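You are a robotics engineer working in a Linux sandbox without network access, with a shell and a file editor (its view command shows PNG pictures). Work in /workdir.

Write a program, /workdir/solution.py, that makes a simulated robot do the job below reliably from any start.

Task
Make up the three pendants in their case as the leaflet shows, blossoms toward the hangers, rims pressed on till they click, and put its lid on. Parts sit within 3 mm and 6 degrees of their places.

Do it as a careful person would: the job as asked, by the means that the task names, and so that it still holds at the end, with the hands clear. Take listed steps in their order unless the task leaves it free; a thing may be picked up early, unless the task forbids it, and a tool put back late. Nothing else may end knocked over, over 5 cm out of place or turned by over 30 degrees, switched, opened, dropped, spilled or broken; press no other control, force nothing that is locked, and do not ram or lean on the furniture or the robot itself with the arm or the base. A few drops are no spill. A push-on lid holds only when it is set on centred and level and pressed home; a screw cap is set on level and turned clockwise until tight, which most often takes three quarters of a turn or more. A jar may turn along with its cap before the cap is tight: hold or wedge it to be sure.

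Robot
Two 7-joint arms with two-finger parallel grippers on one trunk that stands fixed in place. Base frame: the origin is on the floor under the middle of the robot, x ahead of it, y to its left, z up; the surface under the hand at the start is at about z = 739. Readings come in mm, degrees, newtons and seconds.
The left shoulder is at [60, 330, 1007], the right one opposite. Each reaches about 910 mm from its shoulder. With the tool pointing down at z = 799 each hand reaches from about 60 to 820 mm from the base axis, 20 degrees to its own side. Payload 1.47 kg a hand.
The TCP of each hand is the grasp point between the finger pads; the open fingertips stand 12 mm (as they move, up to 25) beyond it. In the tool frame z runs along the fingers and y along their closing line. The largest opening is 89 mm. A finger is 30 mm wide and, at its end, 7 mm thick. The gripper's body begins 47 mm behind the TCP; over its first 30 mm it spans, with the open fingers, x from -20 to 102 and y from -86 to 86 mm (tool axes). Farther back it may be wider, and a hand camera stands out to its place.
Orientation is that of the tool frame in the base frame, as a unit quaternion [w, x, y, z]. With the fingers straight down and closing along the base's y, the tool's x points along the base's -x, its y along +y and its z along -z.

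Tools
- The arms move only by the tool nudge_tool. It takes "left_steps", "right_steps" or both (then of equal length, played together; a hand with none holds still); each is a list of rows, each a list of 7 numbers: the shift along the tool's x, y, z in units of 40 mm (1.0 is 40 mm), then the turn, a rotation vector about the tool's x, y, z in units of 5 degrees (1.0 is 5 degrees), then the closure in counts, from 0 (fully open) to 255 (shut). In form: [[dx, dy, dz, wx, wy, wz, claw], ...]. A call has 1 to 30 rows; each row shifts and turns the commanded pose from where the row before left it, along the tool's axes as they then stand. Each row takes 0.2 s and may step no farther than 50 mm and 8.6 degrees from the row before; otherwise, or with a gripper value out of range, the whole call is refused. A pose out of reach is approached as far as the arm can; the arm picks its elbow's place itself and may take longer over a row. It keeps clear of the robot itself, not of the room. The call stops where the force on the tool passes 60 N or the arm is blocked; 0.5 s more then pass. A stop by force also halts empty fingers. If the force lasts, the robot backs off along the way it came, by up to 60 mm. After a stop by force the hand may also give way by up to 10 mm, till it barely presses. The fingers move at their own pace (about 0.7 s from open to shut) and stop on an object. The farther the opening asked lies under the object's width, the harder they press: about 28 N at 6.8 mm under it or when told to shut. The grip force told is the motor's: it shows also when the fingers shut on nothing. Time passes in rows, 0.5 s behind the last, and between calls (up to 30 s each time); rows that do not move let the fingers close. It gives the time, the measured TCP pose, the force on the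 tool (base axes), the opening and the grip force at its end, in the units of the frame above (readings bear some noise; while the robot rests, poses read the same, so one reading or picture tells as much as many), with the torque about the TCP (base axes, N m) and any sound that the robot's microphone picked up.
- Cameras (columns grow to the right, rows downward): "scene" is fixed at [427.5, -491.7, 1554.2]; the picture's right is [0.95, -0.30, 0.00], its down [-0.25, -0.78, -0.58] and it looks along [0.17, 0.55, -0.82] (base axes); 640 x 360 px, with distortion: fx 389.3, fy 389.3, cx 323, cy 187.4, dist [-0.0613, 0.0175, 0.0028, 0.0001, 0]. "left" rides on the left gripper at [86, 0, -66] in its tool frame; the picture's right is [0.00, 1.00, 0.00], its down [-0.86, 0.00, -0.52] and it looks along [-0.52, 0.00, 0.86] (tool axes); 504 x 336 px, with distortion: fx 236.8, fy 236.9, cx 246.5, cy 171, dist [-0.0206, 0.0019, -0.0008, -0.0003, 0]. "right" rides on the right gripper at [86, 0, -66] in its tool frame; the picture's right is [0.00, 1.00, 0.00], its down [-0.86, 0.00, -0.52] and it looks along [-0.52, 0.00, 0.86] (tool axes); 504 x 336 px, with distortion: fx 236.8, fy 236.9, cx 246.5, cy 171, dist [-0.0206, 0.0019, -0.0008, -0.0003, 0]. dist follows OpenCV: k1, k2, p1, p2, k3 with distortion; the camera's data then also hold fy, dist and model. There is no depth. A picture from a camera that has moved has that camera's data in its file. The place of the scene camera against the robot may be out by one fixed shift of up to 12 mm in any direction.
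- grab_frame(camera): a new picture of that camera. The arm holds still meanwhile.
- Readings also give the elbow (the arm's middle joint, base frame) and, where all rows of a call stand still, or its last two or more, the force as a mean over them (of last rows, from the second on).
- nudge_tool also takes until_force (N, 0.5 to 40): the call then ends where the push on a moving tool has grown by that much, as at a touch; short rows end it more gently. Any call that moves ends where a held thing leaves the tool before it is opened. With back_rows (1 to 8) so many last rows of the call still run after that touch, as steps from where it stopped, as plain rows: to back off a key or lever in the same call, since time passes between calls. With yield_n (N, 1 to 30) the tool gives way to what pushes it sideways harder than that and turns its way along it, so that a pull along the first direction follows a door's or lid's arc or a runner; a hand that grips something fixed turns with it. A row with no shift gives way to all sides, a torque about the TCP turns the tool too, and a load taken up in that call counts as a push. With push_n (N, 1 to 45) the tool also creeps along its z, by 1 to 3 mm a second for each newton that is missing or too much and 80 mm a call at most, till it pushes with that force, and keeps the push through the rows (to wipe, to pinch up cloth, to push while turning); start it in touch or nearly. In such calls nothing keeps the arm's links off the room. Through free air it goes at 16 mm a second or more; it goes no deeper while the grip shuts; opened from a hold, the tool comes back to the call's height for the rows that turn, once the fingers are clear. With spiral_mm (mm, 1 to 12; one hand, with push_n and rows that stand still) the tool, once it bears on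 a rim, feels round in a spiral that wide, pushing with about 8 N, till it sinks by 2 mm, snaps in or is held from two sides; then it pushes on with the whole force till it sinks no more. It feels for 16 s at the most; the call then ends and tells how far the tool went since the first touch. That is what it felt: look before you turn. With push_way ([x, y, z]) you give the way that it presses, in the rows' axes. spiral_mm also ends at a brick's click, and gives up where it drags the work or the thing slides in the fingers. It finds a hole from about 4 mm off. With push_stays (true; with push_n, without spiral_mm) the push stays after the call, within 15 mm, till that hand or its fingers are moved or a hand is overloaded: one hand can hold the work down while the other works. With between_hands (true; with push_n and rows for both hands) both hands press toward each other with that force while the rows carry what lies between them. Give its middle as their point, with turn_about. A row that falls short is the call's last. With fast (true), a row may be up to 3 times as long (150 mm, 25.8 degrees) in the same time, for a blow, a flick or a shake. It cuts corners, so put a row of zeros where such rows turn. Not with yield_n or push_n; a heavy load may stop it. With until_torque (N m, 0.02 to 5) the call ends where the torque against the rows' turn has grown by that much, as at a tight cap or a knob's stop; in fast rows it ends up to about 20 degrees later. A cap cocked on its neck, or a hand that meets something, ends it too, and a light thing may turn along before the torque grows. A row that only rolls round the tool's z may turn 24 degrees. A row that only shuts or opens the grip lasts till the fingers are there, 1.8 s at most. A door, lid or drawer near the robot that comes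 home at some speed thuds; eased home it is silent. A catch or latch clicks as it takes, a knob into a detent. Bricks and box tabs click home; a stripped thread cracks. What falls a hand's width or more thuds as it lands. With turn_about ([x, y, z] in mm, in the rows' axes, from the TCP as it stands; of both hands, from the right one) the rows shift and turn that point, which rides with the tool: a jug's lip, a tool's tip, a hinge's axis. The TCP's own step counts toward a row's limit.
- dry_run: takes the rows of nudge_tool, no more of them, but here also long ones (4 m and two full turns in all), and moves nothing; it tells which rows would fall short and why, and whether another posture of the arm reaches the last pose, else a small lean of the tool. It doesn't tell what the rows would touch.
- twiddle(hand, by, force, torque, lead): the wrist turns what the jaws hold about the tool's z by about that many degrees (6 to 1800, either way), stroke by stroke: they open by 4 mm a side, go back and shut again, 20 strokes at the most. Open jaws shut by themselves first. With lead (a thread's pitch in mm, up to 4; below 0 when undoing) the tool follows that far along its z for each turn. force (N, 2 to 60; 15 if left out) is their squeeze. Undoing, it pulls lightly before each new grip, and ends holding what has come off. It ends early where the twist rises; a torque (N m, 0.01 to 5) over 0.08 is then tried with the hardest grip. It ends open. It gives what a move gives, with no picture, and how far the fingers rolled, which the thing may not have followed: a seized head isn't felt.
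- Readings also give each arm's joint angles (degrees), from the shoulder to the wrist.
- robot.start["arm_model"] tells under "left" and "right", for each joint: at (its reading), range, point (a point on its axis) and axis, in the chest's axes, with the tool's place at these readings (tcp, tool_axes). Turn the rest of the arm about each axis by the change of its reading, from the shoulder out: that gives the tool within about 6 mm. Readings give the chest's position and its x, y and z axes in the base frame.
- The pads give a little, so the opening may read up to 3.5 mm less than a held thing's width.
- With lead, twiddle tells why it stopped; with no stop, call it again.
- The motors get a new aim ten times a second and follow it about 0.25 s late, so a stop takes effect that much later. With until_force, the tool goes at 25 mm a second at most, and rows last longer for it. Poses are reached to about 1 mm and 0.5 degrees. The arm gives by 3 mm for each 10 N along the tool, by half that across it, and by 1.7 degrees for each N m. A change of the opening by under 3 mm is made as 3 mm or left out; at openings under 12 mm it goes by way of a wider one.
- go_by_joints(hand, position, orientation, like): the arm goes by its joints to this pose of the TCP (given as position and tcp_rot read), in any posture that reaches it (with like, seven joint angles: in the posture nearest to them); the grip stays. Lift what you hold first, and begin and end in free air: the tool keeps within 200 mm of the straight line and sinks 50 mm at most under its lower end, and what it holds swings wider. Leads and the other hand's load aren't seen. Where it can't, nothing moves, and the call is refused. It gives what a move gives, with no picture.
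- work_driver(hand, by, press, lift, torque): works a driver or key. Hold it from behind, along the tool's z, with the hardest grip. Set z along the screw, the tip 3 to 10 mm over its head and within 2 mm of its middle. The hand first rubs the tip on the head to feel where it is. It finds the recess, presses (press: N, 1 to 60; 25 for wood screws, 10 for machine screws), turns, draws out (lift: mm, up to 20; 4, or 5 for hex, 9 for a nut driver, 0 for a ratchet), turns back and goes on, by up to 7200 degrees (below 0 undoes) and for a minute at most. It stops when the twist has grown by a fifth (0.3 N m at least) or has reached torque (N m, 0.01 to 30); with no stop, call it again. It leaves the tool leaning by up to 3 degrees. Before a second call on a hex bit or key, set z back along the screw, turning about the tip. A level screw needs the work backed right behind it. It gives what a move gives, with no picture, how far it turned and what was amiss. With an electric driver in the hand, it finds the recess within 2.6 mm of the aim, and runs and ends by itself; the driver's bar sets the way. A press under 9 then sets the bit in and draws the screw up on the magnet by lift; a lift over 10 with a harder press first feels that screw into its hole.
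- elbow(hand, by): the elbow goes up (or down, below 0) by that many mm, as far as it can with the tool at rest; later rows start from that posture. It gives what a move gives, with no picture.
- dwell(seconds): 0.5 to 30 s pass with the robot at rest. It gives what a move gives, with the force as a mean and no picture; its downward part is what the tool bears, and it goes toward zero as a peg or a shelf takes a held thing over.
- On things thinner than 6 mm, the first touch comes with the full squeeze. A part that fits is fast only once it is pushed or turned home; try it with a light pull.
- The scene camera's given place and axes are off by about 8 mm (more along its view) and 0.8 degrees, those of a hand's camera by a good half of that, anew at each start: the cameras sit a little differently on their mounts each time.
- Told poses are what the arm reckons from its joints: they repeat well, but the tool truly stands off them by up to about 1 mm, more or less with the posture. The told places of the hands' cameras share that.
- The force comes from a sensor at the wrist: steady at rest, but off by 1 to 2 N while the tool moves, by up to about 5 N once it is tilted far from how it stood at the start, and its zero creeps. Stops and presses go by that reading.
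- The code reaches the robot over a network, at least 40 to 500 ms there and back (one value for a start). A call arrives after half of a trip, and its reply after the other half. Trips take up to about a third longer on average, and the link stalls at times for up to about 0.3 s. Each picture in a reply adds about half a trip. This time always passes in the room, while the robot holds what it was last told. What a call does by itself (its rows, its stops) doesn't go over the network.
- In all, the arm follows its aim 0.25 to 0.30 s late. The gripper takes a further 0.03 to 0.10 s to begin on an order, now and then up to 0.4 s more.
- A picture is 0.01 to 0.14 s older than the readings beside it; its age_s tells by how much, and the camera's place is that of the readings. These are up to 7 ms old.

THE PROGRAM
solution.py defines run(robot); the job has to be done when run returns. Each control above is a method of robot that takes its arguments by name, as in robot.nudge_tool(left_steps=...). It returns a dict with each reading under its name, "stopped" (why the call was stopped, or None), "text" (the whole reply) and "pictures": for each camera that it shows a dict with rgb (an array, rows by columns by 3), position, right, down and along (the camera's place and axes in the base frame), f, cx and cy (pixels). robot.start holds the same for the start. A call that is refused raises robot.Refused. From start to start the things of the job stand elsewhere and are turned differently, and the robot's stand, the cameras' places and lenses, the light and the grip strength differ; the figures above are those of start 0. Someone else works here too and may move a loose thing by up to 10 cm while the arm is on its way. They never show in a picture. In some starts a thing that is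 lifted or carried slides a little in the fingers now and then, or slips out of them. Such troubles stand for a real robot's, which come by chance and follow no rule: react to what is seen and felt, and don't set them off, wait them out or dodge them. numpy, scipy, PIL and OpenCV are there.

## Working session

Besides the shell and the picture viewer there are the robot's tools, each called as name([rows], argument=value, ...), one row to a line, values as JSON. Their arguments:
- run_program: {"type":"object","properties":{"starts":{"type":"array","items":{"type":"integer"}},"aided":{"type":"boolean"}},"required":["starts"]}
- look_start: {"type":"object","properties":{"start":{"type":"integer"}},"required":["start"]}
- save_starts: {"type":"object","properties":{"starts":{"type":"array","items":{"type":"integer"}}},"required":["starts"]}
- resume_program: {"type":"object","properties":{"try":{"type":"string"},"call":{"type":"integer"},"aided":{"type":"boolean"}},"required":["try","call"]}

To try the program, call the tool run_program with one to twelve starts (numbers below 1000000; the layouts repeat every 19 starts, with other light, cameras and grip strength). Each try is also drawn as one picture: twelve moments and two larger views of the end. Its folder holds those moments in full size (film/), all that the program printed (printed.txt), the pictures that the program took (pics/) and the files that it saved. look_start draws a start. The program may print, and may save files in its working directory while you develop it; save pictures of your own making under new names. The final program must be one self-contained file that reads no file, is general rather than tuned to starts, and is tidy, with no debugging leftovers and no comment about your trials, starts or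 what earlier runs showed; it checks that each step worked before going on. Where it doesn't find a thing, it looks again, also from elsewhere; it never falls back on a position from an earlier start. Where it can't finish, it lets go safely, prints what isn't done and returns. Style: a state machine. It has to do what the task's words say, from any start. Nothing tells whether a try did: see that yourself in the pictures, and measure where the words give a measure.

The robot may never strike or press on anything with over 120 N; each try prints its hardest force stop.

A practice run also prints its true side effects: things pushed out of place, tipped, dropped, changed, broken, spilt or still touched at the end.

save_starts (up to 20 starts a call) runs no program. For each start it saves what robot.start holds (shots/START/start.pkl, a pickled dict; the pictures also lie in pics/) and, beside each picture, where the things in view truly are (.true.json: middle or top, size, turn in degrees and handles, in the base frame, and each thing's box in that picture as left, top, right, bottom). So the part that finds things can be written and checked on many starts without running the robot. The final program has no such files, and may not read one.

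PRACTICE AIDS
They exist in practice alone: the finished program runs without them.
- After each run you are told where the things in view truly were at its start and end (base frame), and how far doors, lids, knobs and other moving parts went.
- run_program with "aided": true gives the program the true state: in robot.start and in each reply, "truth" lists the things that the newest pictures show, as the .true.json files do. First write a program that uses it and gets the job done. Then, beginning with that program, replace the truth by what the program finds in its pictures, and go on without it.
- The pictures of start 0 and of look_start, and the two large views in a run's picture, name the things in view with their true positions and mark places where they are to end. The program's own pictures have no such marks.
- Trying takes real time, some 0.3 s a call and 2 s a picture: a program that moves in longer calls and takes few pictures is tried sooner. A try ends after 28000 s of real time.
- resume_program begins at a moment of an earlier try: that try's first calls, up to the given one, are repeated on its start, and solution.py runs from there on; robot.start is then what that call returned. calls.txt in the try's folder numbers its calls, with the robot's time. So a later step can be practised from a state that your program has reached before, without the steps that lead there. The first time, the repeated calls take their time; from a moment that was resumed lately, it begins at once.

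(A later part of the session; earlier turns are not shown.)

```bash
cd /workdir/dev; wc -l p1.py p2.py p3.py p4.py dbg.py; cat p1.py
```

```text
  730 p1.py
  183 p2.py
  429 p3.py
  515 p4.py
   88 dbg.py
 1945 total
"""Make up three pendants in their case and put the lid on.

The hand cameras survey the table and are calibrated on the case. Then, in the
leaflet's order, each part is looked at, picked, measured in the fingers,
lowered into its place by feel and checked; rims and lid are pressed home.
Lengths are in mm, angles in degrees, forces in N, poses in the base frame.
"""
import enum
from contextlib import suppress
from dataclasses import dataclass, replace
from functools import cached_property
from itertools import product

import cv2
import numpy as np
from scipy.optimize import least_squares, linear_sum_assignment
from scipy.spatial import cKDTree
from scipy.spatial.transform import Rotation


# ------------------------------------------------------------------ geometry

DOWN = np.diag([-1.0, 1.0, -1.0])


def rotation(x=0.0, y=0.0, z=0.0):
    """The rotation matrix of a rotation vector."""
    return cv2.Rodrigues(np.radians([x, y, z]).astype(float))[0]


def rotation_vector(matrix):
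    return Rotation.from_matrix(matrix).as_rotvec(degrees=True)


def wrap(angle, period=360.0):
    return (angle + period / 2) % period - period / 2


def length(vector):
    return np.linalg.norm(vector, axis=-1)


def best(scored):
    """Of tuples that begin with a score, the one with the highest."""
    return max(scored, key=lambda entry: entry[0])


def grid(xs, ys):
    """All pairs (x, y), in an array of len(ys) x len(xs) x 2."""
    return np.stack(np.meshgrid(xs, ys), -1).astype(float)


def at_height(xy, z):
    xy = np.asarray(xy, float)
    return np.concatenate([xy, np.broadcast_to(z, xy.shape[:-1])[..., None]], -1)


class Pose:
    """A position p and an orientation R."""

    def __init__(self, p=(0, 0, 0), R=np.eye(3)):
        self.p, self.R = np.array(p, float), R

    @staticmethod
    def level(p, yaw):
        return Pose(p, rotation(z=yaw))

    @staticmethod
    def tool(p, yaw, pitch=0.0):
        """Fingers down. At yaw 0 the camera is on the robot's side; pitch swings the fingers toward it."""
        return Pose(p, rotation(z=yaw) @ rotation(y=pitch) @ DOWN)

    def __matmul__(self, other):
        return Pose(self.p + self.R @ other.p, self.R @ other.R)

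    def __call__(self, points):
        return np.asarray(points, float) @ self.R.T + self.p

    @property
    def inverse(self):
        return Pose(-self.R.T @ self.p, self.R.T)

    @property
    def yaw(self):
        return np.degrees(np.arctan2(-self.R[0, 1], self.R[1, 1]))

    @property
    def tilt(self):
        return np.degrees(np.arccos(min(1.0, abs(self.R[2, 2]))))

    def moved(self, shift):
        return Pose(self.p + shift, self.R)

    def raised(self, dz):
        return self.moved([0, 0, dz])

    def at_z(self, z):
        return self.raised(z - self.p[2])

    def turned(self, angle):
        """Turned about its own z axis."""
        return Pose(self.p, self.R @ rotation(z=angle))


@dataclass(frozen=True)
class Outline:
    """An ellipse or, with a corner radius, a rounded rectangle; a, b are half sizes."""
    a: float
    b: float
    corner: float = None

    def grown(self, d):
        return Outline(self.a + d, self.b + d, self.corner and max(self.corner + d, 0.5))

    def sample(self, spacing=1.5):
        """Points along the outline and their outward normals."""
        a, b, r = self.a, self.b, self.corner

        def steps(span):
            n = max(1, round(span / spacing))
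            return (np.arange(n) + 0.5) / n
        if r is None:
            t = steps((a + b) * np.pi / 4) * np.pi / 2
            points = np.c_[a * np.cos(t), b * np.sin(t)]
            normals = np.c_[b * np.cos(t), a * np.sin(t)]
        else:
            u, v, t = steps(a - r), steps(b - r), steps(r * np.pi / 2) * np.pi / 2
            arc = np.c_[np.cos(t), np.sin(t)]
            points = np.r_[np.c_[a + 0 * v, v * (b - r)], arc * r + [a - r, b - r],
                           np.c_[u * (a - r), b + 0 * u]]
            normals = np.r_[np.c_[1 + 0 * v, 0 * v], arc, np.c_[0 * u, 1 + 0 * u]]
        mirrors = [(1, 1), (-1, 1), (-1, -1), (1, -1)]
        normals = normals / length(normals)[:, None]
        return np.vstack([points * m for m in mirrors]), np.vstack([normals * m for m in mirrors])

    def distance(self, xy):
        """About how far points lie outside the outline (below 0: inside)."""
        if self.corner is None:
            return length(xy) * (1 - 1 / np.maximum(length(xy / [self.a, self.b]), 1e-6))
        q = np.abs(xy) - [self.a - self.corner, self.b - self.corner]
        return length(np.maximum(q, 0)) + np.minimum(q.max(-1), 0) - self.corner

    def width(self, angle):
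        """The width between two pads that close along this direction."""
        way = np.array([np.cos(np.radians(angle)), np.sin(np.radians(angle))])
        return 2 * (self.sample(0.5)[0] @ way).max()

    def prism(self, bottom, top):
        points = self.sample(4.0)[0]
        return np.r_[at_height(points, bottom), at_height(points, top)]


# ---------------------------------------------------------- the things' shapes
# Proportions of the kit. Its actual size is measured on the case. A thing's
# origin is the middle of its underside; +y is the way to hanger and blossom.

SHAPES = {"oval": Outline(15.2, 20.85), "round": Outline(17.85, 17.85),
          "square": Outline(16.1, 16.1, 5.0)}
SYMMETRY = {"oval": 180, "round": 0, "square": 90}
POCKETS = {"oval": (-67.0, -5.72), "round": (0.0, -5.72), "square": (67.0, -5.72)}
MAT_BORDER = 6.58
PLINTH, PLINTH_TOP = Outline(109.8, 45.65, 3.0), 14.5
FELT, FELT_TOP = Outline(102.1, 37.9, 3.0), 21.1
LID, LID_TOP, LID_WALL = Outline(108.76, 44.5, 1.5), 28.2, 5.4
KNOB, KNOB_BOTTOM, KNOB_TOP = Outline(8.45, 8.45), 37.0, 46.2
EYE, EYE_HOLE, EYE_OFFSET, EYE_TOP = Outline(5.56, 5.56), Outline(2.9, 2.9), 6.85, 2.6
BORDER = {"setting": 2.0, "glass": 0.08, "rim": 4.1}
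WALL_TOP = {"setting": 8.1, "glass": 7.6, "rim": 8.3}
DOME_RISE = 3.8
FENCE_TOP, PIN_TOP = 3.0, 7.0
# How high over the table each thing sits in the end.
SEAT = {"setting": FELT_TOP, "glass": FELT_TOP + 3.5, "rim": FELT_TOP + 4.4, "lid": PLINTH_TOP + 0.6}
# The flower, in parts of the glass's half sizes: the blossom's x, y and radius;
# each leaf's x, y, half length and lean.
BLOSSOM = (0.0, 0.31, 0.48)
LEAVES = ((-0.235, -0.315, 0.28, -25), (0.3, -0.37, 0.28, 25),
          (-0.17, -0.65, 0.18, -15), (0.22, -0.685, 0.18, 20))
# The outline of the rose, which alone shows how the round glass is turned.
ROSE = ((-5.6, 15.1), (-6.6, 14.4), (-7.2, 12.4), (-9.7, 10.7), (-8.8, 5.6), (-7.7, 4.2),
        (-8.2, 1.2), (-7.0, -1.6), (-7.0, -2.8), (-8.5, -3.2), (-8.8, -4.0), (-5.6, -7.1),
        (-0.7, -8.1), (-1.1, -10.4), (-5.6, -10.2), (-6.4, -11.0), (-4.8, -12.3), (-1.0, -13.4),
        (0.3, -15.7), (0.2, -13.5), (4.0, -13.4), (6.3, -11.5), (3.8, -10.9), (0.1, -12.0),
        (0.2, -9.2), (5.2, -9.0), (8.0, -7.2), (9.7, -5.1), (9.3, -4.3), (6.7, -4.1),
        (2.1, -6.0), (1.0, -5.9), (1.7, -3.7), (4.1, -2.6), (7.4, -2.4), (9.9, 1.0),
        (9.6, 2.9), (8.4, 4.2), (8.7, 6.9), (7.9, 7.9), (8.6, 11.3), (8.2, 12.3),
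        (7.0, 12.9), (3.7, 12.6), (0.2, 14.7), (-2.7, 14.2))

NEAR, FAR, ALL = 1, -1, 0


def edge_row(outline, z, side, spacing=1.5, centre=(0, 0), keep=None, brighter=0):
    """Samples of an edge, as rows of point, outward normal, side and polarity.

    side tells where the edge shows: on the side NEAR the camera, the FAR one or ALL round.
    brighter is 1 if the outside is the brighter side, -1 if the inside is, 0 if unknown.
    """
    points, normals = outline.sample(spacing)
    if keep:
        chosen = keep(points, normals)
        points, normals = points[chosen], normals[chosen]
    ones = np.ones(len(points))
    return np.c_[points + centre, z * ones, normals, 0 * ones, side * ones, brighter * ones]


def straight(points, normals):
    return np.abs(normals).max(1) > 0.999


def clear_of_fence(shape):
    """Selects the stretches of a pocket's outline on which no fence stands."""
    def keep(points, normals):
        angle = np.degrees(np.arctan2(points[:, 1] / shape.b, np.abs(points[:, 0]) / shape.a))
        return (np.abs(angle) < 27) | ((angle > 70) & (angle < 80))
    return keep


def case_edges():
    rows = [edge_row(shape.grown(MAT_BORDER), FELT_TOP, ALL, 2.0, POCKETS[name],
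                     clear_of_fence(shape), brighter=-1) for name, shape in SHAPES.items()]
    return np.vstack(rows + [edge_row(FELT, FELT_TOP - 0.4, FAR, 4.0, keep=straight),
                             edge_row(PLINTH, PLINTH_TOP, FAR, 4.0, keep=straight)])


def lid_edges(seated=False):
    inner = LID.grown(-LID_WALL)
    rows = [edge_row(LID, 0.0, NEAR, 3.0, keep=straight),
            edge_row(LID.grown(-0.25), LID_TOP, ALL, 3.0, keep=straight),
            edge_row(inner, LID_TOP - 0.1, ALL, 3.0, keep=straight),
            edge_row(KNOB, KNOB_TOP - 0.2, FAR), edge_row(KNOB, KNOB_BOTTOM, NEAR)]
    if not seated:
        rows.append(edge_row(inner.grown(0.15), 0.0, FAR, 3.0, keep=straight))
    return np.vstack(rows)


def eye_edges(shape, overturned):
    centre = (0, shape.b + BORDER["setting"] + EYE_OFFSET)
    top = WALL_TOP["setting"] + 0.3 if overturned else EYE_TOP

    def free(points, normals):
        return normals[:, 1] > -0.6
    return np.vstack([edge_row(EYE, top - EYE_TOP + 0.1, NEAR, 1.0, centre, free),
                      edge_row(EYE, top, FAR, 1.0, centre, free),
                      edge_row(EYE_HOLE, top - 0.6, ALL, 1.0, centre)])


def dome(shape, xy):
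    """The points of a glass's top over xy, and how far out they lie (1 at its edge)."""
    out = length(xy) / np.maximum(length(xy) - shape.distance(xy), 1.0)
    return at_height(xy, WALL_TOP["glass"] + DOME_RISE * np.clip(1 - out ** 2, 0, 1)), out


def rose_edges():
    rows = []
    for a, b in zip(np.array(ROSE), np.roll(ROSE, -1, 0)):
        count = max(1, round(length(b - a)))
        points, _ = dome(SHAPES["round"], a + np.outer((np.arange(count) + 0.5) / count, b - a))
        rows += [[*point, *(b - a)[::-1] * [1, -1] / length(b - a), 0, ALL, 1] for point in points]
    return np.array(rows)


def part_edges(kind, shape, seated=False):
    """The edges of a part, without eye or flower; seated: without the hidden foot."""
    outer, top = shape.grown(BORDER[kind]), WALL_TOP[kind]
    foot = [] if seated else [edge_row(outer, 0.1, NEAR, 3.0 if kind == "glass" else 1.5)]
    if kind == "glass":
        return np.vstack(foot + [edge_row(outer, top, ALL, brighter=-1)])
    if kind == "setting":
        return np.vstack(foot + [edge_row(outer.grown(-0.15), top + 0.3, FAR),
                                 edge_row(outer.grown(-0.9), top - 1.0, ALL),
                                 edge_row(outer.grown(-0.9), 3.2, FAR)])
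    return np.vstack(foot + [edge_row(outer.grown(-0.2), top - 0.15, FAR),
                             edge_row(outer.grown(-0.7), top - 0.15, NEAR),
                             edge_row(outer.grown(-5.23), top + 0.15, NEAR),
                             edge_row(outer.grown(-5.5), top + 0.15, FAR),
                             edge_row(outer.grown(-4.4), 4.16, FAR)])


def pendant_edges():
    """The finished pendants in the case's frame: they show through the lid where the case is."""
    pieces = [(rose_edges(), "glass", "round")]
    for form, shape in SHAPES.items():
        pieces += [(part_edges("rim", shape, seated=True), "rim", form),
                   (eye_edges(shape, overturned=False), "setting", form)]
    return np.vstack([edges + np.r_[POCKETS[form], SEAT[kind], np.zeros(5)] for edges, kind, form in pieces])


def groove_edges(shape):
    return edge_row(shape.grown(BORDER["rim"] - 1.8), WALL_TOP["rim"], ALL)


def bead_points(shape):
    return at_height(shape.grown(BORDER["rim"] - 2.2).sample(5.0)[0], WALL_TOP["rim"] + 0.2)


def underside_edges(kind, shape):
    """The edges of a part that lies upside down; its origin is then below its top face."""
    outer, top = shape.grown(BORDER[kind]), WALL_TOP[kind] + 0.3
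    if kind == "glass":
        return np.vstack([edge_row(outer, DOME_RISE, NEAR), edge_row(outer, DOME_RISE + top, ALL)])
    rows = [edge_row(outer, 0.1, NEAR), edge_row(outer, top, ALL)]
    if kind == "rim":
        rows += [groove_edges(shape), edge_row(outer.grown(-5.2), 0.1, FAR)]
    return np.vstack(rows)


def scaled(edges, scale):
    return edges * np.r_[scale, scale, scale, np.ones(5)]


def fingertip(opening):
    """How far the fingertips stand beyond the TCP at this opening."""
    return np.interp(opening, [0, 19, 33, 40, 47, 54, 68, 89],
                     [24.4, 25.0, 24.3, 23.8, 23.1, 21.9, 18.8, 11.8])


def finger_boxes(opening):
    """The corners of boxes that enclose the two fingers, in the tool frame."""
    y, z = opening / 2, fingertip(opening)
    spans = [(16, y - 0.3, y + 7.5, z - 45, z + 0.5), (16, y, y + 14, z - 50, z - 16),
             (14, y, y + 40, z - 62, z - 42)]
    return [np.array([[a, sign * b, c] for a in (-x, x) for b in (y0, y1) for c in (z0, z1)])
            for x, y0, y1, z0, z1 in spans for sign in (1, -1)]


# -------------------------------------------------------------------- vision

def lookup(image, uv, method=cv2.INTER_LINEAR):
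    if not uv.size:
        return np.zeros(uv.shape[:-1] + image.shape[2:], np.float32)
    uv = uv.astype(np.float32)
    return cv2.remap(image, uv[..., 0], uv[..., 1], method)


def blur(image, sigma):
    return cv2.GaussianBlur(image, (0, 0), sigma)


def gradients(image):
    smooth = blur(image, 0.5)
    return cv2.Scharr(smooth, -1, 1, 0) / 32, cv2.Scharr(smooth, -1, 0, 1) / 32


def edge_field(image, valid):
    """Sharp edges as (cos, sin) of twice their direction, and their strength (0 to 1)."""
    gx, gy = (g - blur(g, 2.5) for g in gradients(image))
    xx, yy, xy = (blur(term.sum(2), 0.7) for term in (gx * gx, gy * gy, gx * gy))
    total = cv2.dilate(xx + yy, np.ones((3, 3))) + 2 * np.median((xx + yy)[valid]) + 0.3
    return np.dstack([xx - yy, 2 * xy, xx + yy]) / total[..., None]


class View:
    """A hand camera's picture.

    tool is the TCP's pose at that moment. mount is the camera's shift and turn from its
    told place; all views of a camera share this array, and the calibration fills it in.
    """

    def __init__(self, picture, tool, opening, mount):
        self.picture, self.tool, self.opening, self.mount = picture, tool, opening, mount
        self.told = self.told_pose(picture)
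        self.rgb = np.asarray(picture["rgb"], np.float32)

    @staticmethod
    def told_pose(picture):
        u, _, v = np.linalg.svd(np.array([picture[k] for k in ("right", "down", "along")], float).T)
        return Pose(picture["position"], u @ v)

    @property
    def camera(self):
        return self.told @ Pose(self.mount[:3], rotation(*self.mount[3:]))

    @cached_property
    def gradient(self):
        return gradients(self.rgb)
< truncated lines 381-453 >
... bend, -1, 1) / 4
        return points, uv, across, pull, offset, weight[peak]

    def follow(self, field, points, normals, tangents, sides):
        """How well an edge field follows a model, for many poses of its samples at once."""
        camera = self.camera
        axes, rays = np.float32(camera.R), points - np.float32(camera.p)
        seen = sides * np.einsum("nmk,nmk->nm", rays, normals) <= 0
        local, way = rays @ axes, tangents @ axes
        x, y = (way[..., k] * local[..., 2] - local[..., k] * way[..., 2] for k in (0, 1))
        found = lookup(field, self.pixels(local))
        along = (found[..., 0] * (y * y - x * x) - found[..., 1] * 2 * x * y) / (x * x + y * y + 1e-6)
        return (along * seen).sum(1) / (seen.sum(1) + 1)

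    def plan(self, points, steepest=58.0):
        """The picture laid out on a grid of points, and how far each point can be trusted."""
        uv, ray = self.project(points), points - self.camera.p
        upright = -ray[..., 2] / length(ray)
        trust = lookup(self.free(margin=7), uv, cv2.INTER_NEAREST)
        trust *= np.clip((upright - np.cos(np.radians(steepest))) * 5, 0, 1)
        uv = np.clip(uv, 0, np.array(self.rgb.shape[1::-1]) - 1)
        return lookup(self.rgb, uv), trust.astype(np.float32)


def agreement(edges, pose, views, shifts=np.zeros((1, 2)), masks=None):
    """How well the pictures' edges follow the model (up to 1), for each level shift of it."""
    total, count = np.zeros(len(shifts)), 0.1 * len(edges)
    for view, free in zip(views, masks or [view.free() for view in views]):
        _, points, uv, across, slope = view.visible(edges, pose, free)
        camera = view.camera
        farther = 1 + np.outer(shifts @ camera.R[:2, 2], 1 / camera.inverse(points)[:, 2])
        moves = np.tensordot(shifts, slope[:, :2], (1, 1)) / np.maximum(farther, 0.2)[..., None]
        found = lookup(view.edges, uv + moves)
        x, y = across.T
        total += found[..., 0] @ (x * x - y * y) + found[..., 1] @ (2 * x * y)
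        count += len(uv)
    return total / count


def search(edges, pose, views, radius, step, turns=(0,), hidden_by=()):
    """The best agreement, with its pose, among shifts and turns of a pose."""
    line = np.arange(-radius, radius + step / 2, step)
    shifts, masks = grid(line, line).reshape(-1, 2), [view.free(hidden_by) for view in views]
    scores = np.array([agreement(edges, pose.turned(t), views, shifts, masks) for t in turns])
    i, j = np.unravel_index(scores.argmax(), scores.shape)
    return scores[i, j], pose.turned(turns[i]).moved(at_height(shifts[j], 0))


def fit(edges, pose, views, slack, reaches=(2, 1.5, 1, 1), hidden_by=()):
    """Fit a model to the pictures' edges; gives the agreement and the pose.

    slack tells how far the pose may be out: level shift, height, tilt, yaw.
    """
    spread = np.array(slack, float)[[0, 0, 1, 2, 2, 3]] + 1e-3
    masks, total = [view.free(hidden_by) for view in views], np.zeros(6)
    for reach in reaches:
        marks = [view.marks(edges, pose, free, reach) for view, free in zip(views, masks)]
        points, _, _, pull, offset, weight = (np.concatenate(column) for column in zip(*marks))
        J, step = np.c_[pull, np.radians(np.cross(points - pose.p, pull))], np.zeros(6)
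        for tolerance in np.array([1.0, 0.6, 0.4, 0.3, 0.3]) * reach:
            w = 4 * weight ** 2 / (1 + ((offset - J @ step) / tolerance) ** 2) / reach ** 2
            step = np.linalg.solve(J.T @ (J * w[:, None]) + np.diag(spread ** -2.0),
                                   J.T @ (w * offset) - total / spread ** 2)
        total += step
        pose = Pose(pose.p + step[:3], rotation(*step[3:]) @ pose.R)
    return agreement(edges, pose, views, masks=masks)[0], pose


def leaders(scores, xy, count, each):
    """The indices of the best scores, with no more than each from one patch of the table."""
    patches = np.floor(xy / 18) @ [1, 1000]
    order = np.lexsort((-scores, patches))
    order = order[np.arange(len(order)) - np.searchsorted(patches[order], patches[order]) < each]
    return order[np.argsort(-scores[order])[:count]]


def credit(attitude):
    """Seen edge on, a ring fits any straight edge, so such a fit counts for less."""
    return 0.7 + 0.3 * attitude[..., 2, 2]


def roam(edges, beads, pose, views, radius, height, random):
    """Poses of any attitude, around and over a pose, at which a model fits well.

    Many random poses climb in the pictures' blurred edges, which are sharpened step by step.
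    beads are the points, if any, at which the thing shows bright specks.
    """
    a, b = np.abs(edges[:, :2]).max(0)
    swing = 1 / np.array([b, a, max(a, b) / 2])
    edges = edges[np.linspace(0, len(edges) - 1, 90).astype(int)]
    model = np.float32([edges[:, :3], edges[:, 3:6], np.cross([0, 0, 1], edges[:, 3:6])])

    def attitudes(states):
        return pose.R @ Rotation.from_euler("XYZ", states[..., 3:]).as_matrix()

    def rate(states, fields):
        turns = np.float32(attitudes(states))
        points, normals, tangents = model[:, None] @ turns.transpose(0, 2, 1)
        points += states[:, None, :3]
        spots, total = beads @ turns.transpose(0, 2, 1) + states[:, None, :3], 0.0
        for view, (field, specks) in zip(views, fields):
            total += view.follow(field, points, normals, tangents, edges[:, 6])
            total += lookup(specks, view.project(spots)).sum(1) / (3 * len(beads) + 1)
        return credit(turns) * total
    places = pose.p + random.uniform([-radius, -radius, 0], [radius, radius, height], (40000, 3))
    states = np.c_[places, random.laplace(0, [6, 6, 10], places.shape) * swing]
    for sigma, count, each, tries in ((3.0, 600, 16, 40), (1.8, 200, 8, 60), (0.9, 70, 4, 100)):
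        fields = [(blur(view.edges[..., :2] * view.free()[..., None], sigma), blur(view.specks, sigma))
                  for view in views]
        scores = np.concatenate([rate(some, fields) for some in np.array_split(states, 40)])
        chosen = leaders(scores, states[:, :2], count, each)
        states, scores = states[chosen], scores[chosen]
        for _ in range(tries):
            trials = states + random.normal(0, 0.4 * sigma, states.shape) * np.r_[1, 1, 2, 2 * swing]
            rated = rate(trials, fields)
            states[rated > scores] = trials[rated > scores]
            scores = np.maximum(rated, scores)
    return [Pose(state[:3], attitudes(state)) for state in states[leaders(scores, states[:, :2], 16, 2)]]


def sight_case(pose, view, radius):
    """The case in the picture of a camera that is not yet calibrated."""
    edges, ray = case_edges(), pose.p - view.camera.p
    found = [search(edges[::2], pose.moved(ray * k), [view], radius, 2.0, (-3, 0, 3))
             for k in np.arange(-0.12, 0.13, 0.03)]
    return best(fit(edges, pose, [view], (10, 15, 1.5, 5), (4, 3, 2, 1.5, 1, 1))
                for _, pose in sorted(found, key=lambda entry: entry[0])[-3:])


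def calibrate(series):
    """Fill in the cameras' mounts from a series of (view, pose of the case in it) for each.

    Gives the table's height, the kit's scale and the largest error that is left (pixels).
    """
    marks = [[] for _ in series]
    for rows, sightings in zip(marks, series):
        for view, pose in sightings:
            points, uv, across, _, offset, weight = view.marks(case_edges(), pose, view.free(), 1)
            rows.append((view, pose.inverse(points), uv + across * offset[:, None], across, weight))

    def errors(x):
        found = []
        for rows, own in zip(marks, x[2:].reshape(-1, 9)):
            case = Pose.level([*own[6:8], x[0]], own[8])
            for view, points, uv, across, weight in rows:
                view.mount[:] = own[:6]
                found.append(weight * ((view.project(case(points * x[1])) - uv) * across).sum(1))
        return found

    def residuals(x):
        mounts = x[2:].reshape(-1, 9)[:, :6] / [5, 5, 8, 0.6, 0.6, 0.6]
        return np.concatenate(errors(x) + [0.3 * mounts.ravel()])
    last = [sightings[-1] for sightings in series]
    first = np.concatenate([[last[0][1].p[2], 1.0]]
                           + [np.r_[view.mount, pose.p[:2], pose.yaw] for view, pose in last])
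    x = least_squares(residuals, first, loss="soft_l1", f_scale=0.2, x_scale="jac").x
    return x[0], x[1], max(np.percentile(np.abs(error), 70) for error in errors(x))


def read_flower(shape, pose, scale, views, period):
    """Read a glass's flower: how well it shows (up to 1) and the turn that aligns the pose with it."""
    line = np.arange(-21, 21.1, 0.5)
    xy = grid(line, line)
    top, radius = dome(shape, xy)
    leaf, bloom, seen = (np.zeros(radius.shape, np.float32) for _ in range(3))
    for view in views:
        uv = view.project(pose(top * scale))
        free = lookup(view.free(), uv, cv2.INTER_NEAREST) * (radius < 0.88)
        border = (free > 0) & (radius > 0.7)
        if border.sum() > 100:
            tint = np.log(lookup(view.rgb, uv) + 8)
            tint -= tint.mean(2, keepdims=True)
            tint -= np.median(tint[border], 0)
            green = np.minimum(tint[..., 1] - tint[..., 0], tint[..., 1] - tint[..., 2])
            leaf += free * np.clip(green / 0.25, 0, 1)
            bloom += free * np.clip(length(tint) / 0.2 - 0.7, 0, 1) * (green < 0)
            seen += free
    leaf, bloom = leaf / np.maximum(seen, 1), bloom / np.maximum(seen, 1)
    size, unit = np.array([shape.a, shape.b]), xy[length(xy) < 5] / 5
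    disc = (unit * BLOSSOM[2] + BLOSSOM[:2]) * size
    blades = np.vstack([(unit * [half, half / 3]) @ rotation(z=lean).T[:2, :2] + (x, y)
                        for x, y, half, lean in LEAVES]) * size
    turns = np.arange(0, 360, period or 0.5)
    spin = np.array([rotation(z=t)[:2, :2] for t in turns])

    def cover(image, spots):
        return lookup(image, (np.einsum("tij,nj->tni", spin, spots) - line[0]) * 2).mean(1)
    leaves, blossom = cover(leaf, blades), cover(bloom, disc)
    i = (leaves + blossom).argmax()
    return min(2 * leaves[i], 1.0) * min(1.5 * blossom[i], 1.0), turns[i]


def read_eye(edges, pose, views, period):
    """Find a setting's eye: how well it shows and the turn that aligns the pose with it."""
    masks = [view.free() for view in views]
    shifts = grid([-0.7, 0, 0.7], [-0.7, 0, 0.7]).reshape(-1, 2)
    turns = np.arange(0, 360, period or 3)
    scores = [agreement(edges, pose.turned(t), views, shifts, masks).max() for t in turns]
    return max(scores), turns[np.argmax(scores)]


class TableMap:
    """Pictures laid out on the table's plane, one cell to the millimetre."""
    XS, YS = np.arange(220.0, 940.0), np.arange(-620.0, 560.0)

    def __init__(self, views, z):
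        self.views, self.z = views, z

    def cells(self, height, step=1):
        return at_height(grid(self.XS[::step], self.YS[::step]), self.z + height)

    def peaks(self, score, step, least, apart):
        """The places where a map of scores peaks, best first."""
        size = int(apart / step) | 1
        rows, columns = np.nonzero((score == cv2.dilate(score, np.ones((size, size)))) & (score > least))
        order = np.argsort(-score[rows, columns])
        return [(r, c, np.array([self.XS[c * step], self.YS[r * step], self.z]))
                for r, c in zip(rows[order], columns[order])]

    def rings(self, height=6.0):
        """The places around which the edges run in a ring of a part's size."""
        xy = grid(np.arange(-27, 28), np.arange(-27, 28))
        band = (length(xy) > 14) & (length(xy) < 24.5)
        angle = 2 * np.arctan2(xy[..., 1], xy[..., 0])
        kernels = [(f(angle) * band / band.sum()).astype(np.float32) for f in (np.cos, np.sin)]
        total, weight = 0.0, 0.3
        for view in self.views:
            image, trust = view.plan(self.cells(height))
            if trust.any():
                edges = edge_field(image, trust > 0) * trust[..., None]
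                total = total + sum(cv2.filter2D(edges[..., k], -1, kernels[k]) for k in (0, 1))
                weight = weight + cv2.blur(trust, (41, 41))
        return [place for _, _, place in self.peaks(blur(total / weight, 1.5), 1, 0.04, 41)]

    def frames(self, tint, pattern, height, span):
        """Poses at which a large pattern stands out in a tint, a weighting of the logarithms of the colours.

        pattern selects pairs of areas among points in its frame: one with more of the tint, one with less.
        """
        step = 4
        cells, total, weight = self.cells(height, step), 0.0, 1e-3
        for view in self.views:
            image, trust = view.plan(cells, 62.0)
            if trust.any():
                value, share = np.log(image + 10) @ tint, trust * (400 / length(cells - view.camera.p)) ** 10
                total, weight = total + (value - np.median(value[trust > 0])) * share, weight + share
        image = (total / weight).astype(np.float32)
        xy = at_height(grid(np.arange(-34, 35), np.arange(-34, 35)) * step, 0)

        def contrast(more, less):
            kernel = np.float32(more / more.sum() - less / less.sum())
            return cv2.filter2D(image, -1, kernel, borderType=cv2.BORDER_CONSTANT)
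        yaws = np.arange(0, span, 5)
        scores = np.min([[contrast(*areas) for areas in pattern((xy @ rotation(z=yaw))[..., :2])]
                         for yaw in yaws], 1)
        return [Pose.level(place, yaws[scores[:, r, c].argmax()])
                for r, c, place in self.peaks(scores.max(0), step, 0.03, 100)[:6]]

    def cases(self):
        """Where dark green felt with three gaps shows."""
        def pattern(xy):
            felt = np.min([SHAPES[n].distance(xy - POCKETS[n]) for n in SHAPES], 0) > MAT_BORDER
            felt &= FELT.distance(xy) < 0
            return [(felt, ~felt & (FELT.distance(xy) < 16))]
        return self.frames([-1.5, 1, 0], pattern, FELT_TOP, 360)

    def lids(self):
        """Where a dark, not green frame of the lid's size shows."""
        def pattern(xy):
            out = np.abs(LID.distance(xy) + LID_WALL / 2)
            walls = (np.concatenate([xy, -xy], -1) - [LID.a, LID.b] * 2).argmax(-1)
            return [((walls == k) & (out < 5), (walls == k) & (np.abs(out - 22) < 6)) for k in range(4)]
        return self.frames([0.5, -1.5, 0], pattern, LID_TOP / 2, 180)

    def clutter(self, step=4):
        """The cells where all views see sharp edges or which none sees: anything but bare table."""
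        cells, least = self.cells(0.0, step), np.inf
        for view in self.views:
            gx, gy = (g - blur(g, 2.5) for g in view.gradient)
            contrast = blur(np.sqrt((gx * gx + gy * gy).mean(2)) / view.brightness, 0.7)
            sharp = view.edges[..., 2] * np.minimum(contrast / 0.04, 1)
            busy = lookup(cv2.dilate(blur(sharp, 2.0), np.ones((7, 7))), view.project(cells))
            least = np.minimum(least, np.where(view.plan(cells, 62.0)[1] > 0, busy, np.inf))
        return cells[least > 0.3][:, :2]
```

```bash
cd /workdir/dev; sed -n 378,456p p1.py; cat p2.py; cat dbg.py
```

```text
        return blur(self.rgb.mean(2), 2.5) + 15

    @cached_property
    def edges(self):
        return edge_field(self.rgb, self.free() > 0)

    @cached_property
    def specks(self):
        """Where small bright spots show, such as the beads on a rim (0 to 1)."""
        light = blur(np.log(self.rgb.mean(2) + 20), 0.8)
        xx, yy, xy = (cv2.Sobel(light, -1, *order) / 4 for order in ((2, 0), (0, 2), (1, 1)))
        peaks = np.clip((-(xx + yy) / 2 - np.hypot((xx - yy) / 2, xy)) / 0.04 - 0.4, 0, 1)
        return cv2.dilate(peaks, cv2.getStructuringElement(cv2.MORPH_ELLIPSE, (5, 5))) * self.free()

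    def project(self, points):
        return self.pixels(self.camera.inverse(points))

    def pixels(self, local):
        """Where points that are given in the camera's frame show."""
        lens, depth = self.picture, np.maximum(local[..., 2], 1.0)
        x, y = local[..., 0] / depth, local[..., 1] / depth
        k1, k2, p1, p2, k3 = lens.get("dist", (0,) * 5)
        r = np.minimum(x * x + y * y, 4.0)
        gain = 1 + r * (k1 + r * (k2 + r * k3))
        u = x * gain + 2 * p1 * x * y + p2 * (r + 2 * np.minimum(x * x, 4.0))
        v = y * gain + 2 * p2 * x * y + p1 * (r + 2 * np.minimum(y * y, 4.0))
        return np.stack([lens["cx"] + lens["f"] * u, lens["cy"] + lens.get("fy", lens["f"]) * v], -1)

    def free(self, hidden_by=(), margin=2):
        """A mask of the pixels that neither the fingers nor the given convex bodies cover."""
        covered = np.zeros(self.rgb.shape[:2], np.uint8)
        for body in [self.tool(box) for box in finger_boxes(self.opening)] + list(hidden_by):
            corners = np.clip(self.project(body), -3000, 3000).round().astype(np.int32)
            cv2.fillConvexPoly(covered, cv2.convexHull(corners), 1)
        covered[[0, 1, -2, -1]] = covered[:, [0, 1, -2, -1]] = 1
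        return 1.0 - cv2.dilate(covered, np.ones((2 * margin + 1,) * 2, np.uint8)).astype(np.float32)

    def visible(self, edges, pose, free):
        """The edge samples in sight: rows, points, pixels, pixel normals, d pixel / d point."""
        points, normals = pose(edges[:, :3]), edges[:, 3:6] @ pose.R.T
        to_camera = self.camera.p - points
        facing = (to_camera * normals).sum(1) / length(to_camera)
        uv = self.project(points)
        seen = (edges[:, 6] == ALL) | (edges[:, 6] * facing > 0.03)
        seen &= lookup(free, uv[None], cv2.INTER_NEAREST)[0] > 0
        points, normals, uv = points[seen], normals[seen], uv[seen]
        slope = (self.project(points[:, None] + 0.1 * np.eye(3)) - uv[:, None]) / 0.1
        along = np.einsum("nk,nkj->nj", np.cross(pose.R[:, 2], normals), slope)
        across = along[:, ::-1] * [-1, 1] / (length(along)[:, None] + 1e-9)
        across *= np.sign(np.einsum("nk,nkj,nj->n", normals, slope, across))[:, None]
        return edges[seen], points, uv, across, slope

    def marks(self, edges, pose, free, reach):
        """Find the picture's edge near each sample in sight, up to twice reach away (pixels).

        Gives points, pixels, pixel normals, d offset / d point, offsets and weights.
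        """
        seen, points, uv, across, slope = self.visible(edges, pose, free)
        pull = np.einsum("nkj,nj->nk", slope, across)
        steps = np.arange(-2 * reach - 1, 2 * reach + 1.01, 0.5)
        line = uv[:, None] + steps[:, None] * across[:, None]
        rise = sum(lookup(g, line, cv2.INTER_CUBIC) * across[:, k, None, None]
                   for k, g in enumerate(self.gradient))
        strength = np.sqrt((rise ** 2).mean(2)) * (seen[:, 7:] * rise.sum(2) >= 0)
        weight = strength / (strength + 0.08 * lookup(self.brightness, uv[:, None]) + 1e-6)
        before, here, after = strength[:, :-2], strength[:, 1:-1], strength[:, 2:]
        weight, steps = weight[:, 1:-1] * ((here > before) & (here >= after)), steps[1:-1]
        peak = np.arange(len(uv)), (weight * np.exp(-0.5 * (steps / reach) ** 2)).argmax(1)
        bend = np.minimum(before[peak] - 2 * here[peak] + after[peak], -1e-6)
        offset = steps[peak[1]] + np.clip((before - after)[peak] / bend, -1, 1) / 4
        return points, uv, across, pull, offset, weight[peak]

    def follow(self, field, points, normals, tangents, sides):
        """How well an edge field follows a model, for many poses of its samples at once."""
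        camera = self.camera
        axes, rays = np.float32(camera.R), points - np.float32(camera.p)
        seen = sides * np.einsum("nmk,nmk->nm", rays, normals) <= 0
        local, way = rays @ axes, tangents @ axes
        x, y = (way[..., k] * local[..., 2] - local[..., k] * way[..., 2] for k in (0, 1))


# ---------------------------------------------------------------------- arms

class Setback(Exception):
    """A step did not go as expected."""


class Slip(Setback):
    """What was held has left the fingers."""


class Missing(Setback):
    """Something has to be looked for all over the table."""


class Arm:
    """One arm with its gripper and camera.

    Rows are steps from the commanded pose, which is not told: aim is its estimate.
    """
    WRIST_BACK, WRIST_OFFSET, SPAN = 247.0, 76.0, 634.0
    FULLY_OPEN = 88.8

    def __init__(self, robot, name, readings):
        self.robot, self.name, self.readings = robot, name, readings
        self.side = 1 if name == "left" else -1
        self.shoulder = np.add(readings["chest position"], readings["arm_model"][name]["point"][0])
        self.mount, self.heard = np.zeros(6), ""
        self.claw = self.counts(self.opening)
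        self.aim = self.pose

    @property
    def pose(self):
        w, x, y, z = self.readings[self.name + "_tcp_rot"]
        return Pose(self.readings[self.name + "_position"], Rotation.from_quat([x, y, z, w]).as_matrix())

    @property
    def opening(self):
        return self.readings[self.name + "_grip_width"]

    @property
    def contorted(self):
        """Whether the arm has drifted far from its plain elbow-up posture."""
        return (np.abs(self.readings[self.name + "_joint angles"][::2]) > [100, 55, 90, 168]).any()

    def counts(self, opening):
        return int(np.clip(round(255 * (1 - opening / self.FULLY_OPEN)), 0, 255))

    def bearing(self, point):
        x, y = point[:2] - self.shoulder[:2]
        return np.degrees(np.arctan2(y, x))

    def outward(self, point):
        """The yaw at which the wrist is in the middle of its range: camera away from the shoulder."""
        return self.bearing(point) + 180

    def roll(self, pose):
        return wrap(pose.yaw - self.outward(pose([0, 0, -self.WRIST_BACK])))

    def overreach(self, pose):
        """How much too far from the shoulder a pose lies (below 0: in reach)."""
        x, y, z = pose.inverse(self.shoulder)
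        return np.hypot(z + self.WRIST_BACK, np.hypot(x, y) - self.WRIST_OFFSET) - self.SPAN

    def in_reach(self, pose):
        """The pose, drawn toward the shoulder as far as needed."""
        inward = rotation(z=self.bearing(pose.p)) @ [-1, 0, 0]
        for _ in range(3):
            pose = pose.moved(inward * 1.2 * max(self.overreach(pose), 0))
        return pose

    def line(self, start, end, step):
        """Poses along a straight line, on which the wrist turns the way round that its range allows."""
        turn = wrap(end.yaw - start.yaw)
        swing = wrap(self.bearing(end.p) - self.bearing(start.p)) + self.roll(end) - self.roll(start)
        turn += 360 * round((swing - turn) / 360)
        first, last = (rotation_vector(rotation(z=-p.yaw) @ p.R @ DOWN) for p in (start, end))
        count = int(max(length(end.p - start.p) / step, np.hypot(turn, length(last - first)) / 7)) + 1
        return [Pose(start.p + k * (end.p - start.p),
                     rotation(z=start.yaw + k * turn) @ rotation(*first + k * (last - first)) @ DOWN)
                for k in np.arange(1, count + 1) / count]

    def note(self, reply):
        self.readings.update(reply)
        self.heard += reply.get("heard") or ""
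        return reply

    def play(self, poses, **options):
        """One call along the poses. Gives why it was stopped, or None."""
        steps = [a.inverse @ b for a, b in zip([self.aim] + poses, poses)]
        rows = [[*(s.p / 40).tolist(), *(rotation_vector(s.R) / 5).tolist(), self.claw] for s in steps]
        stopped = self.note(self.robot.nudge_tool(**{self.name + "_steps": rows}, **options))["stopped"]
        aim, pose = poses[-1], self.pose
        if stopped:
            aim = min(poses, key=lambda p: abs(p.p[2] - pose.p[2])).at_z(pose.p[2])
        shift, turn = pose.p - aim.p, rotation_vector(pose.R @ aim.R.T)
        share = 0.25 if length(shift) < 1.5 and length(turn) < 0.7 else 1.0
        self.aim = Pose(aim.p + share * shift, rotation(*share * turn) @ aim.R)
        if "left the tool" in (stopped or ""):
            raise Slip(f"something slipped out of the {self.name} hand")
        return stopped

    def move(self, *goals, step=40.0, leeway=8.0):
        """Through free air, by way of the goals; the arm may fall short by leeway."""
        def filled(corners):
            return [pose for ends in zip([self.aim] + corners, corners) for pose in self.line(*ends, step)]
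        poses = filled([self.in_reach(pose) for pose in filled(list(goals))[:-1]] + [goals[-1]] * 3)
        while poses:
            stretch, poses = poses[:30], poses[30:]
            stopped = self.play(stretch)
            miss = self.aim.inverse @ stretch[-1]
            if stopped or length(miss.p) > leeway or length(rotation_vector(miss.R)) > leeway / 2:
                raise Setback(f"the {self.name} arm did not get there ({stopped or 'fell short'})")
            poses = filled(poses)

    def swing(self, goal):
        """By the joints, into the plain elbow-up posture. For an empty hand high over the table."""
        x, y, z = goal([0, 0, -self.WRIST_BACK]) - self.shoulder
        bend = np.clip(np.hypot(np.hypot(x, y) - self.WRIST_OFFSET, z) / 650, 0, 1)
        like = [-self.side * self.bearing(goal.p), 60 * bend - 20, 0, 190 - 130 * bend, 0, 50,
                self.side * self.roll(goal)]
        self.note(self.robot.go_by_joints(
            hand=self.name, position=goal.p.tolist(), like=[float(angle) for angle in like],
            orientation=np.roll(Rotation.from_matrix(goal.R).as_quat(), 1).tolist()))
        self.aim = self.pose
        if length(self.aim.p - goal.p) > 10:
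            raise Setback(f"the {self.name} arm did not swing there")

    def grip(self, opening):
        self.claw = self.counts(opening)
        self.play([self.aim] * 2)

    def touch(self, goal, force=4.0):
        """Sink toward a pose until the push has grown by force. Tells if it touched."""
        step = max(length(goal.p - self.aim.p) / 29, 1.0)
        return bool(self.play(self.line(self.aim, goal, step), until_force=force))

    @property
    def pressing_way(self):
        """The way to press without dragging: under load the arm gives by turning about its shoulder."""
        drop, reach = self.shoulder[2] - self.aim.p[2], length((self.aim.p - self.shoulder)[:2])
        return rotation(z=self.bearing(self.aim.p)) @ [-drop, 0, -reach] / np.hypot(drop, reach)

    def press(self, force, step=2.0):
        """From a touch, push down with this force and ease off again."""
        start, way = self.aim, self.pressing_way
        poses = [start.moved(way * depth) for depth in np.arange(step, 8 + 1.3 * force, step)]
        if not self.play(poses, until_force=force):
            self.aim = poses[-1]
            self.play(poses[::-6] + [start] * 2)

    def feel_round(self):
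        """Search in a small spiral for the place where what is held sinks."""
        way = (self.aim.R.T @ self.pressing_way).tolist()
        self.play([self.aim] * 6, push_n=10, push_way=way, spiral_mm=2.5)

    def twist(self, angle):
        """From a touch, bear down lightly and turn about the vertical."""
        low = self.aim.moved(self.pressing_way * 2.5)
        self.play([low] * 3 + [low.turned(-angle * min(k / 12, 1)) for k in range(1, 15)])

    def lift(self, height):
        """Straight up from a contact, which may have left the commanded pose below the true one."""
        self.play([self.aim.raised(height * share) for share in (0.5, 1, 1, 1)])

    def look(self):
        picture = self.note(self.robot.grab_frame(camera=self.name))["pictures"][self.name]
        return View(picture, self.pose, self.opening, self.mount)


def hand_points(opening):
    """Points on the fingers, the camera and the gripper's body, in the tool frame."""
    y, z = opening / 2, fingertip(opening)
    finger = [(y, z), (y + 7, z), (y + 8, z - 12), (y + 14, z - 24), (y + 22, z - 42), (y + 42, z - 60)]
    return np.array([[x, sign * b, c] for x in (-15, -5, 5, 15) for sign in (1, -1) for b, c in finger]
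                    + [[x, b, -47] for x in (72, 102) for b in (-17, 17)]
                    + [[x, b, -85] for x in (-55, 40) for b in (-55, 0, 55)]
                    + [[-60, b, -135] for b in (-40, 0, 40)], float)


def lowest_tip(tool, opening):
    return tool(hand_points(opening)[:48])[:, 2].min()


# ======== development instrumentation
import pickle, time, traceback, builtins
LOG = open('log.txt', 'w'); SHOTS = []; TRUTH = {}; CTX = {'state': '', 'job': None, 'calls': 0}
def log(*a):
    LOG.write(' '.join(str(x) for x in a) + '\n'); LOG.flush()
def r1(x, n=1): return np.round(np.asarray(x, float), n).tolist()
def print(*a): builtins.print(*a); log('PRINT', *a)
def tname(t): return 'glazed case lid' if t.kind == 'lid' else f"{t.form} " + dict(setting='brass setting', glass='picture glass', rim='bronze rim')[t.kind]
def terr(t, pose):
    q = TRUTH.get(tname(t))
    if not q or pose is None: return None
    d = pose([0, 6.2 * (t.kind == 'setting'), q['size'][2] / 2]) - q['centre']
    return r1(d[:2]), r1(d[2] if q['tilt'] > 2 else pose.p[2] - q['foot_top_z'][0]), r1(wrap(pose.yaw - q['yaw'], 360 if t.kind in ('setting', 'glass') else t.period or 1e-3)), 'tilt', r1(pose.tilt), q['tilt']
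class Spy:
    def __init__(s, r): s.r, s.start, s.Refused = r, r.start, r.Refused
    def __getattr__(s, n):
        def f(**k):
            o = getattr(s.r, n)(**k); CTX['calls'] += 1
            for t in o.get('truth') or []: TRUTH[t['name']] = t
            if n != 'grab_frame':
                h = k.get('hand') or ('left' if 'left_steps' in k else 'right')
                opt = {a: b for a, b in k.items() if a in ('until_force', 'push_n', 'spiral_mm')}
                known = ('stopped', 'text', 'clock', 'pictures', 'truth', 'chest')
                extra = {a: b for a, b in o.items() if not a.startswith(known + ('left', 'right'))}
                log('   ', CTX['calls'], o['clock'], n[:2], h[0], len(k.get(h + '_steps', [])), opt or '', o[h + '_position'], 'F', o[h + '_wrist_force'], ('T', o[h + '_torque']) if opt else '', 'w', o[h + '_grip_width'], 'q', [round(a) for a in o[h + '_joint angles']], (o['stopped'] or '')[:150], extra or '')
                if o.get('heard'): log('      HEARD', o['heard'])
            return o
        return f
_look = Arm.look
def look(self):
    v = _look(self); j = CTX['job']
    SHOTS.append(dict(v.picture, rgb=cv2.imencode('.png', np.asarray(v.picture['rgb']))[1], tag=CTX['state'], thing=str(j.thing), done=[t.done for t in j.table.things], hand=self.name, p=v.tool.p, R=v.tool.R, width=v.opening, mount=self.mount, held=j.held and (j.held.p, j.held.R), last=j.thing and j.thing.last and (j.thing.last.p, j.thing.last.R), poses=[t.pose and (t.pose.p, t.pose.R) for t in j.table.things], truth=list(TRUTH.values()), z=j.table.z, scale=j.table.scale, case=j.table.case and (j.table.case.p, j.table.case.R)))
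    log('    shot', len(SHOTS) - 1)
    return v
Arm.look = look
_fit = fit
def fit(edges, pose, views, slack, *a, **k):
    s, p = _fit(edges, pose, views, slack, *a, **k)
    import sys
    who = sys._getframe(1).f_code.co_name
    if who == 'locate': who = sys._getframe(2).f_code.co_name
    if who not in ('identify', 'sight_case', '<genexpr>', 'read_face'): log('    fit', who, round(s, 2), r1(p.p, 2), 'yaw', r1(p.yaw), 'tilt', r1(p.tilt), 'moved', r1(p.p - pose.p, 2), r1(wrap(p.yaw - pose.yaw)))
    return s, p
_sight = sight_case
def sight_case(*a):
    s, p = _sight(*a); log('    sight', round(s, 2), r1(p.p), r1(p.yaw)); return s, p
_cal = calibrate
def calibrate(series):
    o = _cal(series); log('    calib', r1(o, 3), [r1(s[0][0].mount, 2) for s in series]); return o
_ident = Table.identify
def identify(self, place, views, radius):
    o = _ident(self, place, views, radius); log('    ident', r1(place, 0), ' '.join('%s%s%2d' % (p.kind[0], p.form[0], 100 * s) for p, (s, _) in zip(self.parts, o))); return o
Table.identify = identify
_th = Table.hunt
def thunt(self, t, *a):
    o = _th(self, t, *a); log('    SCORE hunt', round(o[0], 2), 'over' * o[2], terr(t, o[1])); return o
Table.hunt = thunt
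def wrap_state(name):
    f = getattr(Job, name)
    def g(self):
        CTX['state'], CTX['job'] = name, self; t0 = time.process_time()
        log('==', name, self.thing)
        o = f(self); t = self.thing
        if name == 'find':
            for x in self.table.things: log('    found', x, x.done, terr(x, x.pose))
        if name == 'choose' and o is State.LOOK:
            p = self.plan; log('    plan', t, p.arm.name, 'roll', round(p.arm.roll(t.pose @ p.grip)), 'grip', round(p.grip.yaw), 'tilt', round(p.grip.tilt), 'h', r1(lowest_tip(p.grip, p.width)), 'cost', r1(self.planner.cost(p.arm, t.pose @ p.grip, p.width, [t])), 'turn', p.turn, 'spot', p.spot and r1(p.spot.p, 0), 'FLIP' * p.turn_over)
        if name in ('look', 'check'): log('    ERR', name, t, terr(t, t.pose))
        if name in ('pick', 'aim'): log('    ERR held', t, 'excess', r1(self.arm.opening - self.plan.width), terr(t, self.arm.pose @ self.held), r1(self.held.p, 2))
        if name == 'hunt': log('    HUNT', t, 'h', r1(t.pose.p[2] - self.table.z), 'in case', r1(self.table.case.inverse(t.pose.p)), 'from last', r1(length((t.pose.p - t.last.p)[:2])), 'done', t.done)
        if name == 'check' and t.pose:
            d = self.table.seat(t).turned(self.plan.turn).inverse @ t.pose; log('    REL', r1(d.p), r1(wrap(d.yaw)), 'tilt', r1(d.tilt))
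        if name in ('align', 'finish') and TRUTH.get('pendant case'): log('    YAWS', [int(wrap(TRUTH[tname(x)]['yaw'] - TRUTH['pendant case']['yaw'])) for x in self.table.parts[:6]])
        if name == 'aim': log('    goal', r1(self.goal.p, 2), 'tool', r1((self.goal.turned(self.plan.turn) @ self.held.inverse).p, 2))
        if name == 'check' and TRUTH.get('pendant case') and TRUTH.get(tname(t)):
            c = TRUTH['pendant case']; self.table.case, keep = Pose.level([*c['centre'][:2], c['foot_top_z'][0]], c['yaw']), self.table.case
            log('    TRUE seat-minus-thing', t, terr(t, self.table.seat(t)), TRUTH[tname(t)]['foot_top_z'], 'case', c['centre'], c['yaw']); self.table.case = keep
        if time.process_time() - t0 > 3: log('    cpu', round(time.process_time() - t0, 1))
        return o
    setattr(Job, name, g)
for s_ in State:
    if s_ is not State.END: wrap_state(s_.name.lower())
def run(robot):
    try: Job(Spy(robot)).run()
    except Exception: print(traceback.format_exc()[-900:])
    for k in range(0, len(SHOTS), 80): pickle.dump(SHOTS[k:k + 80], open('shots%d.pkl' % (k // 80), 'wb'))
```

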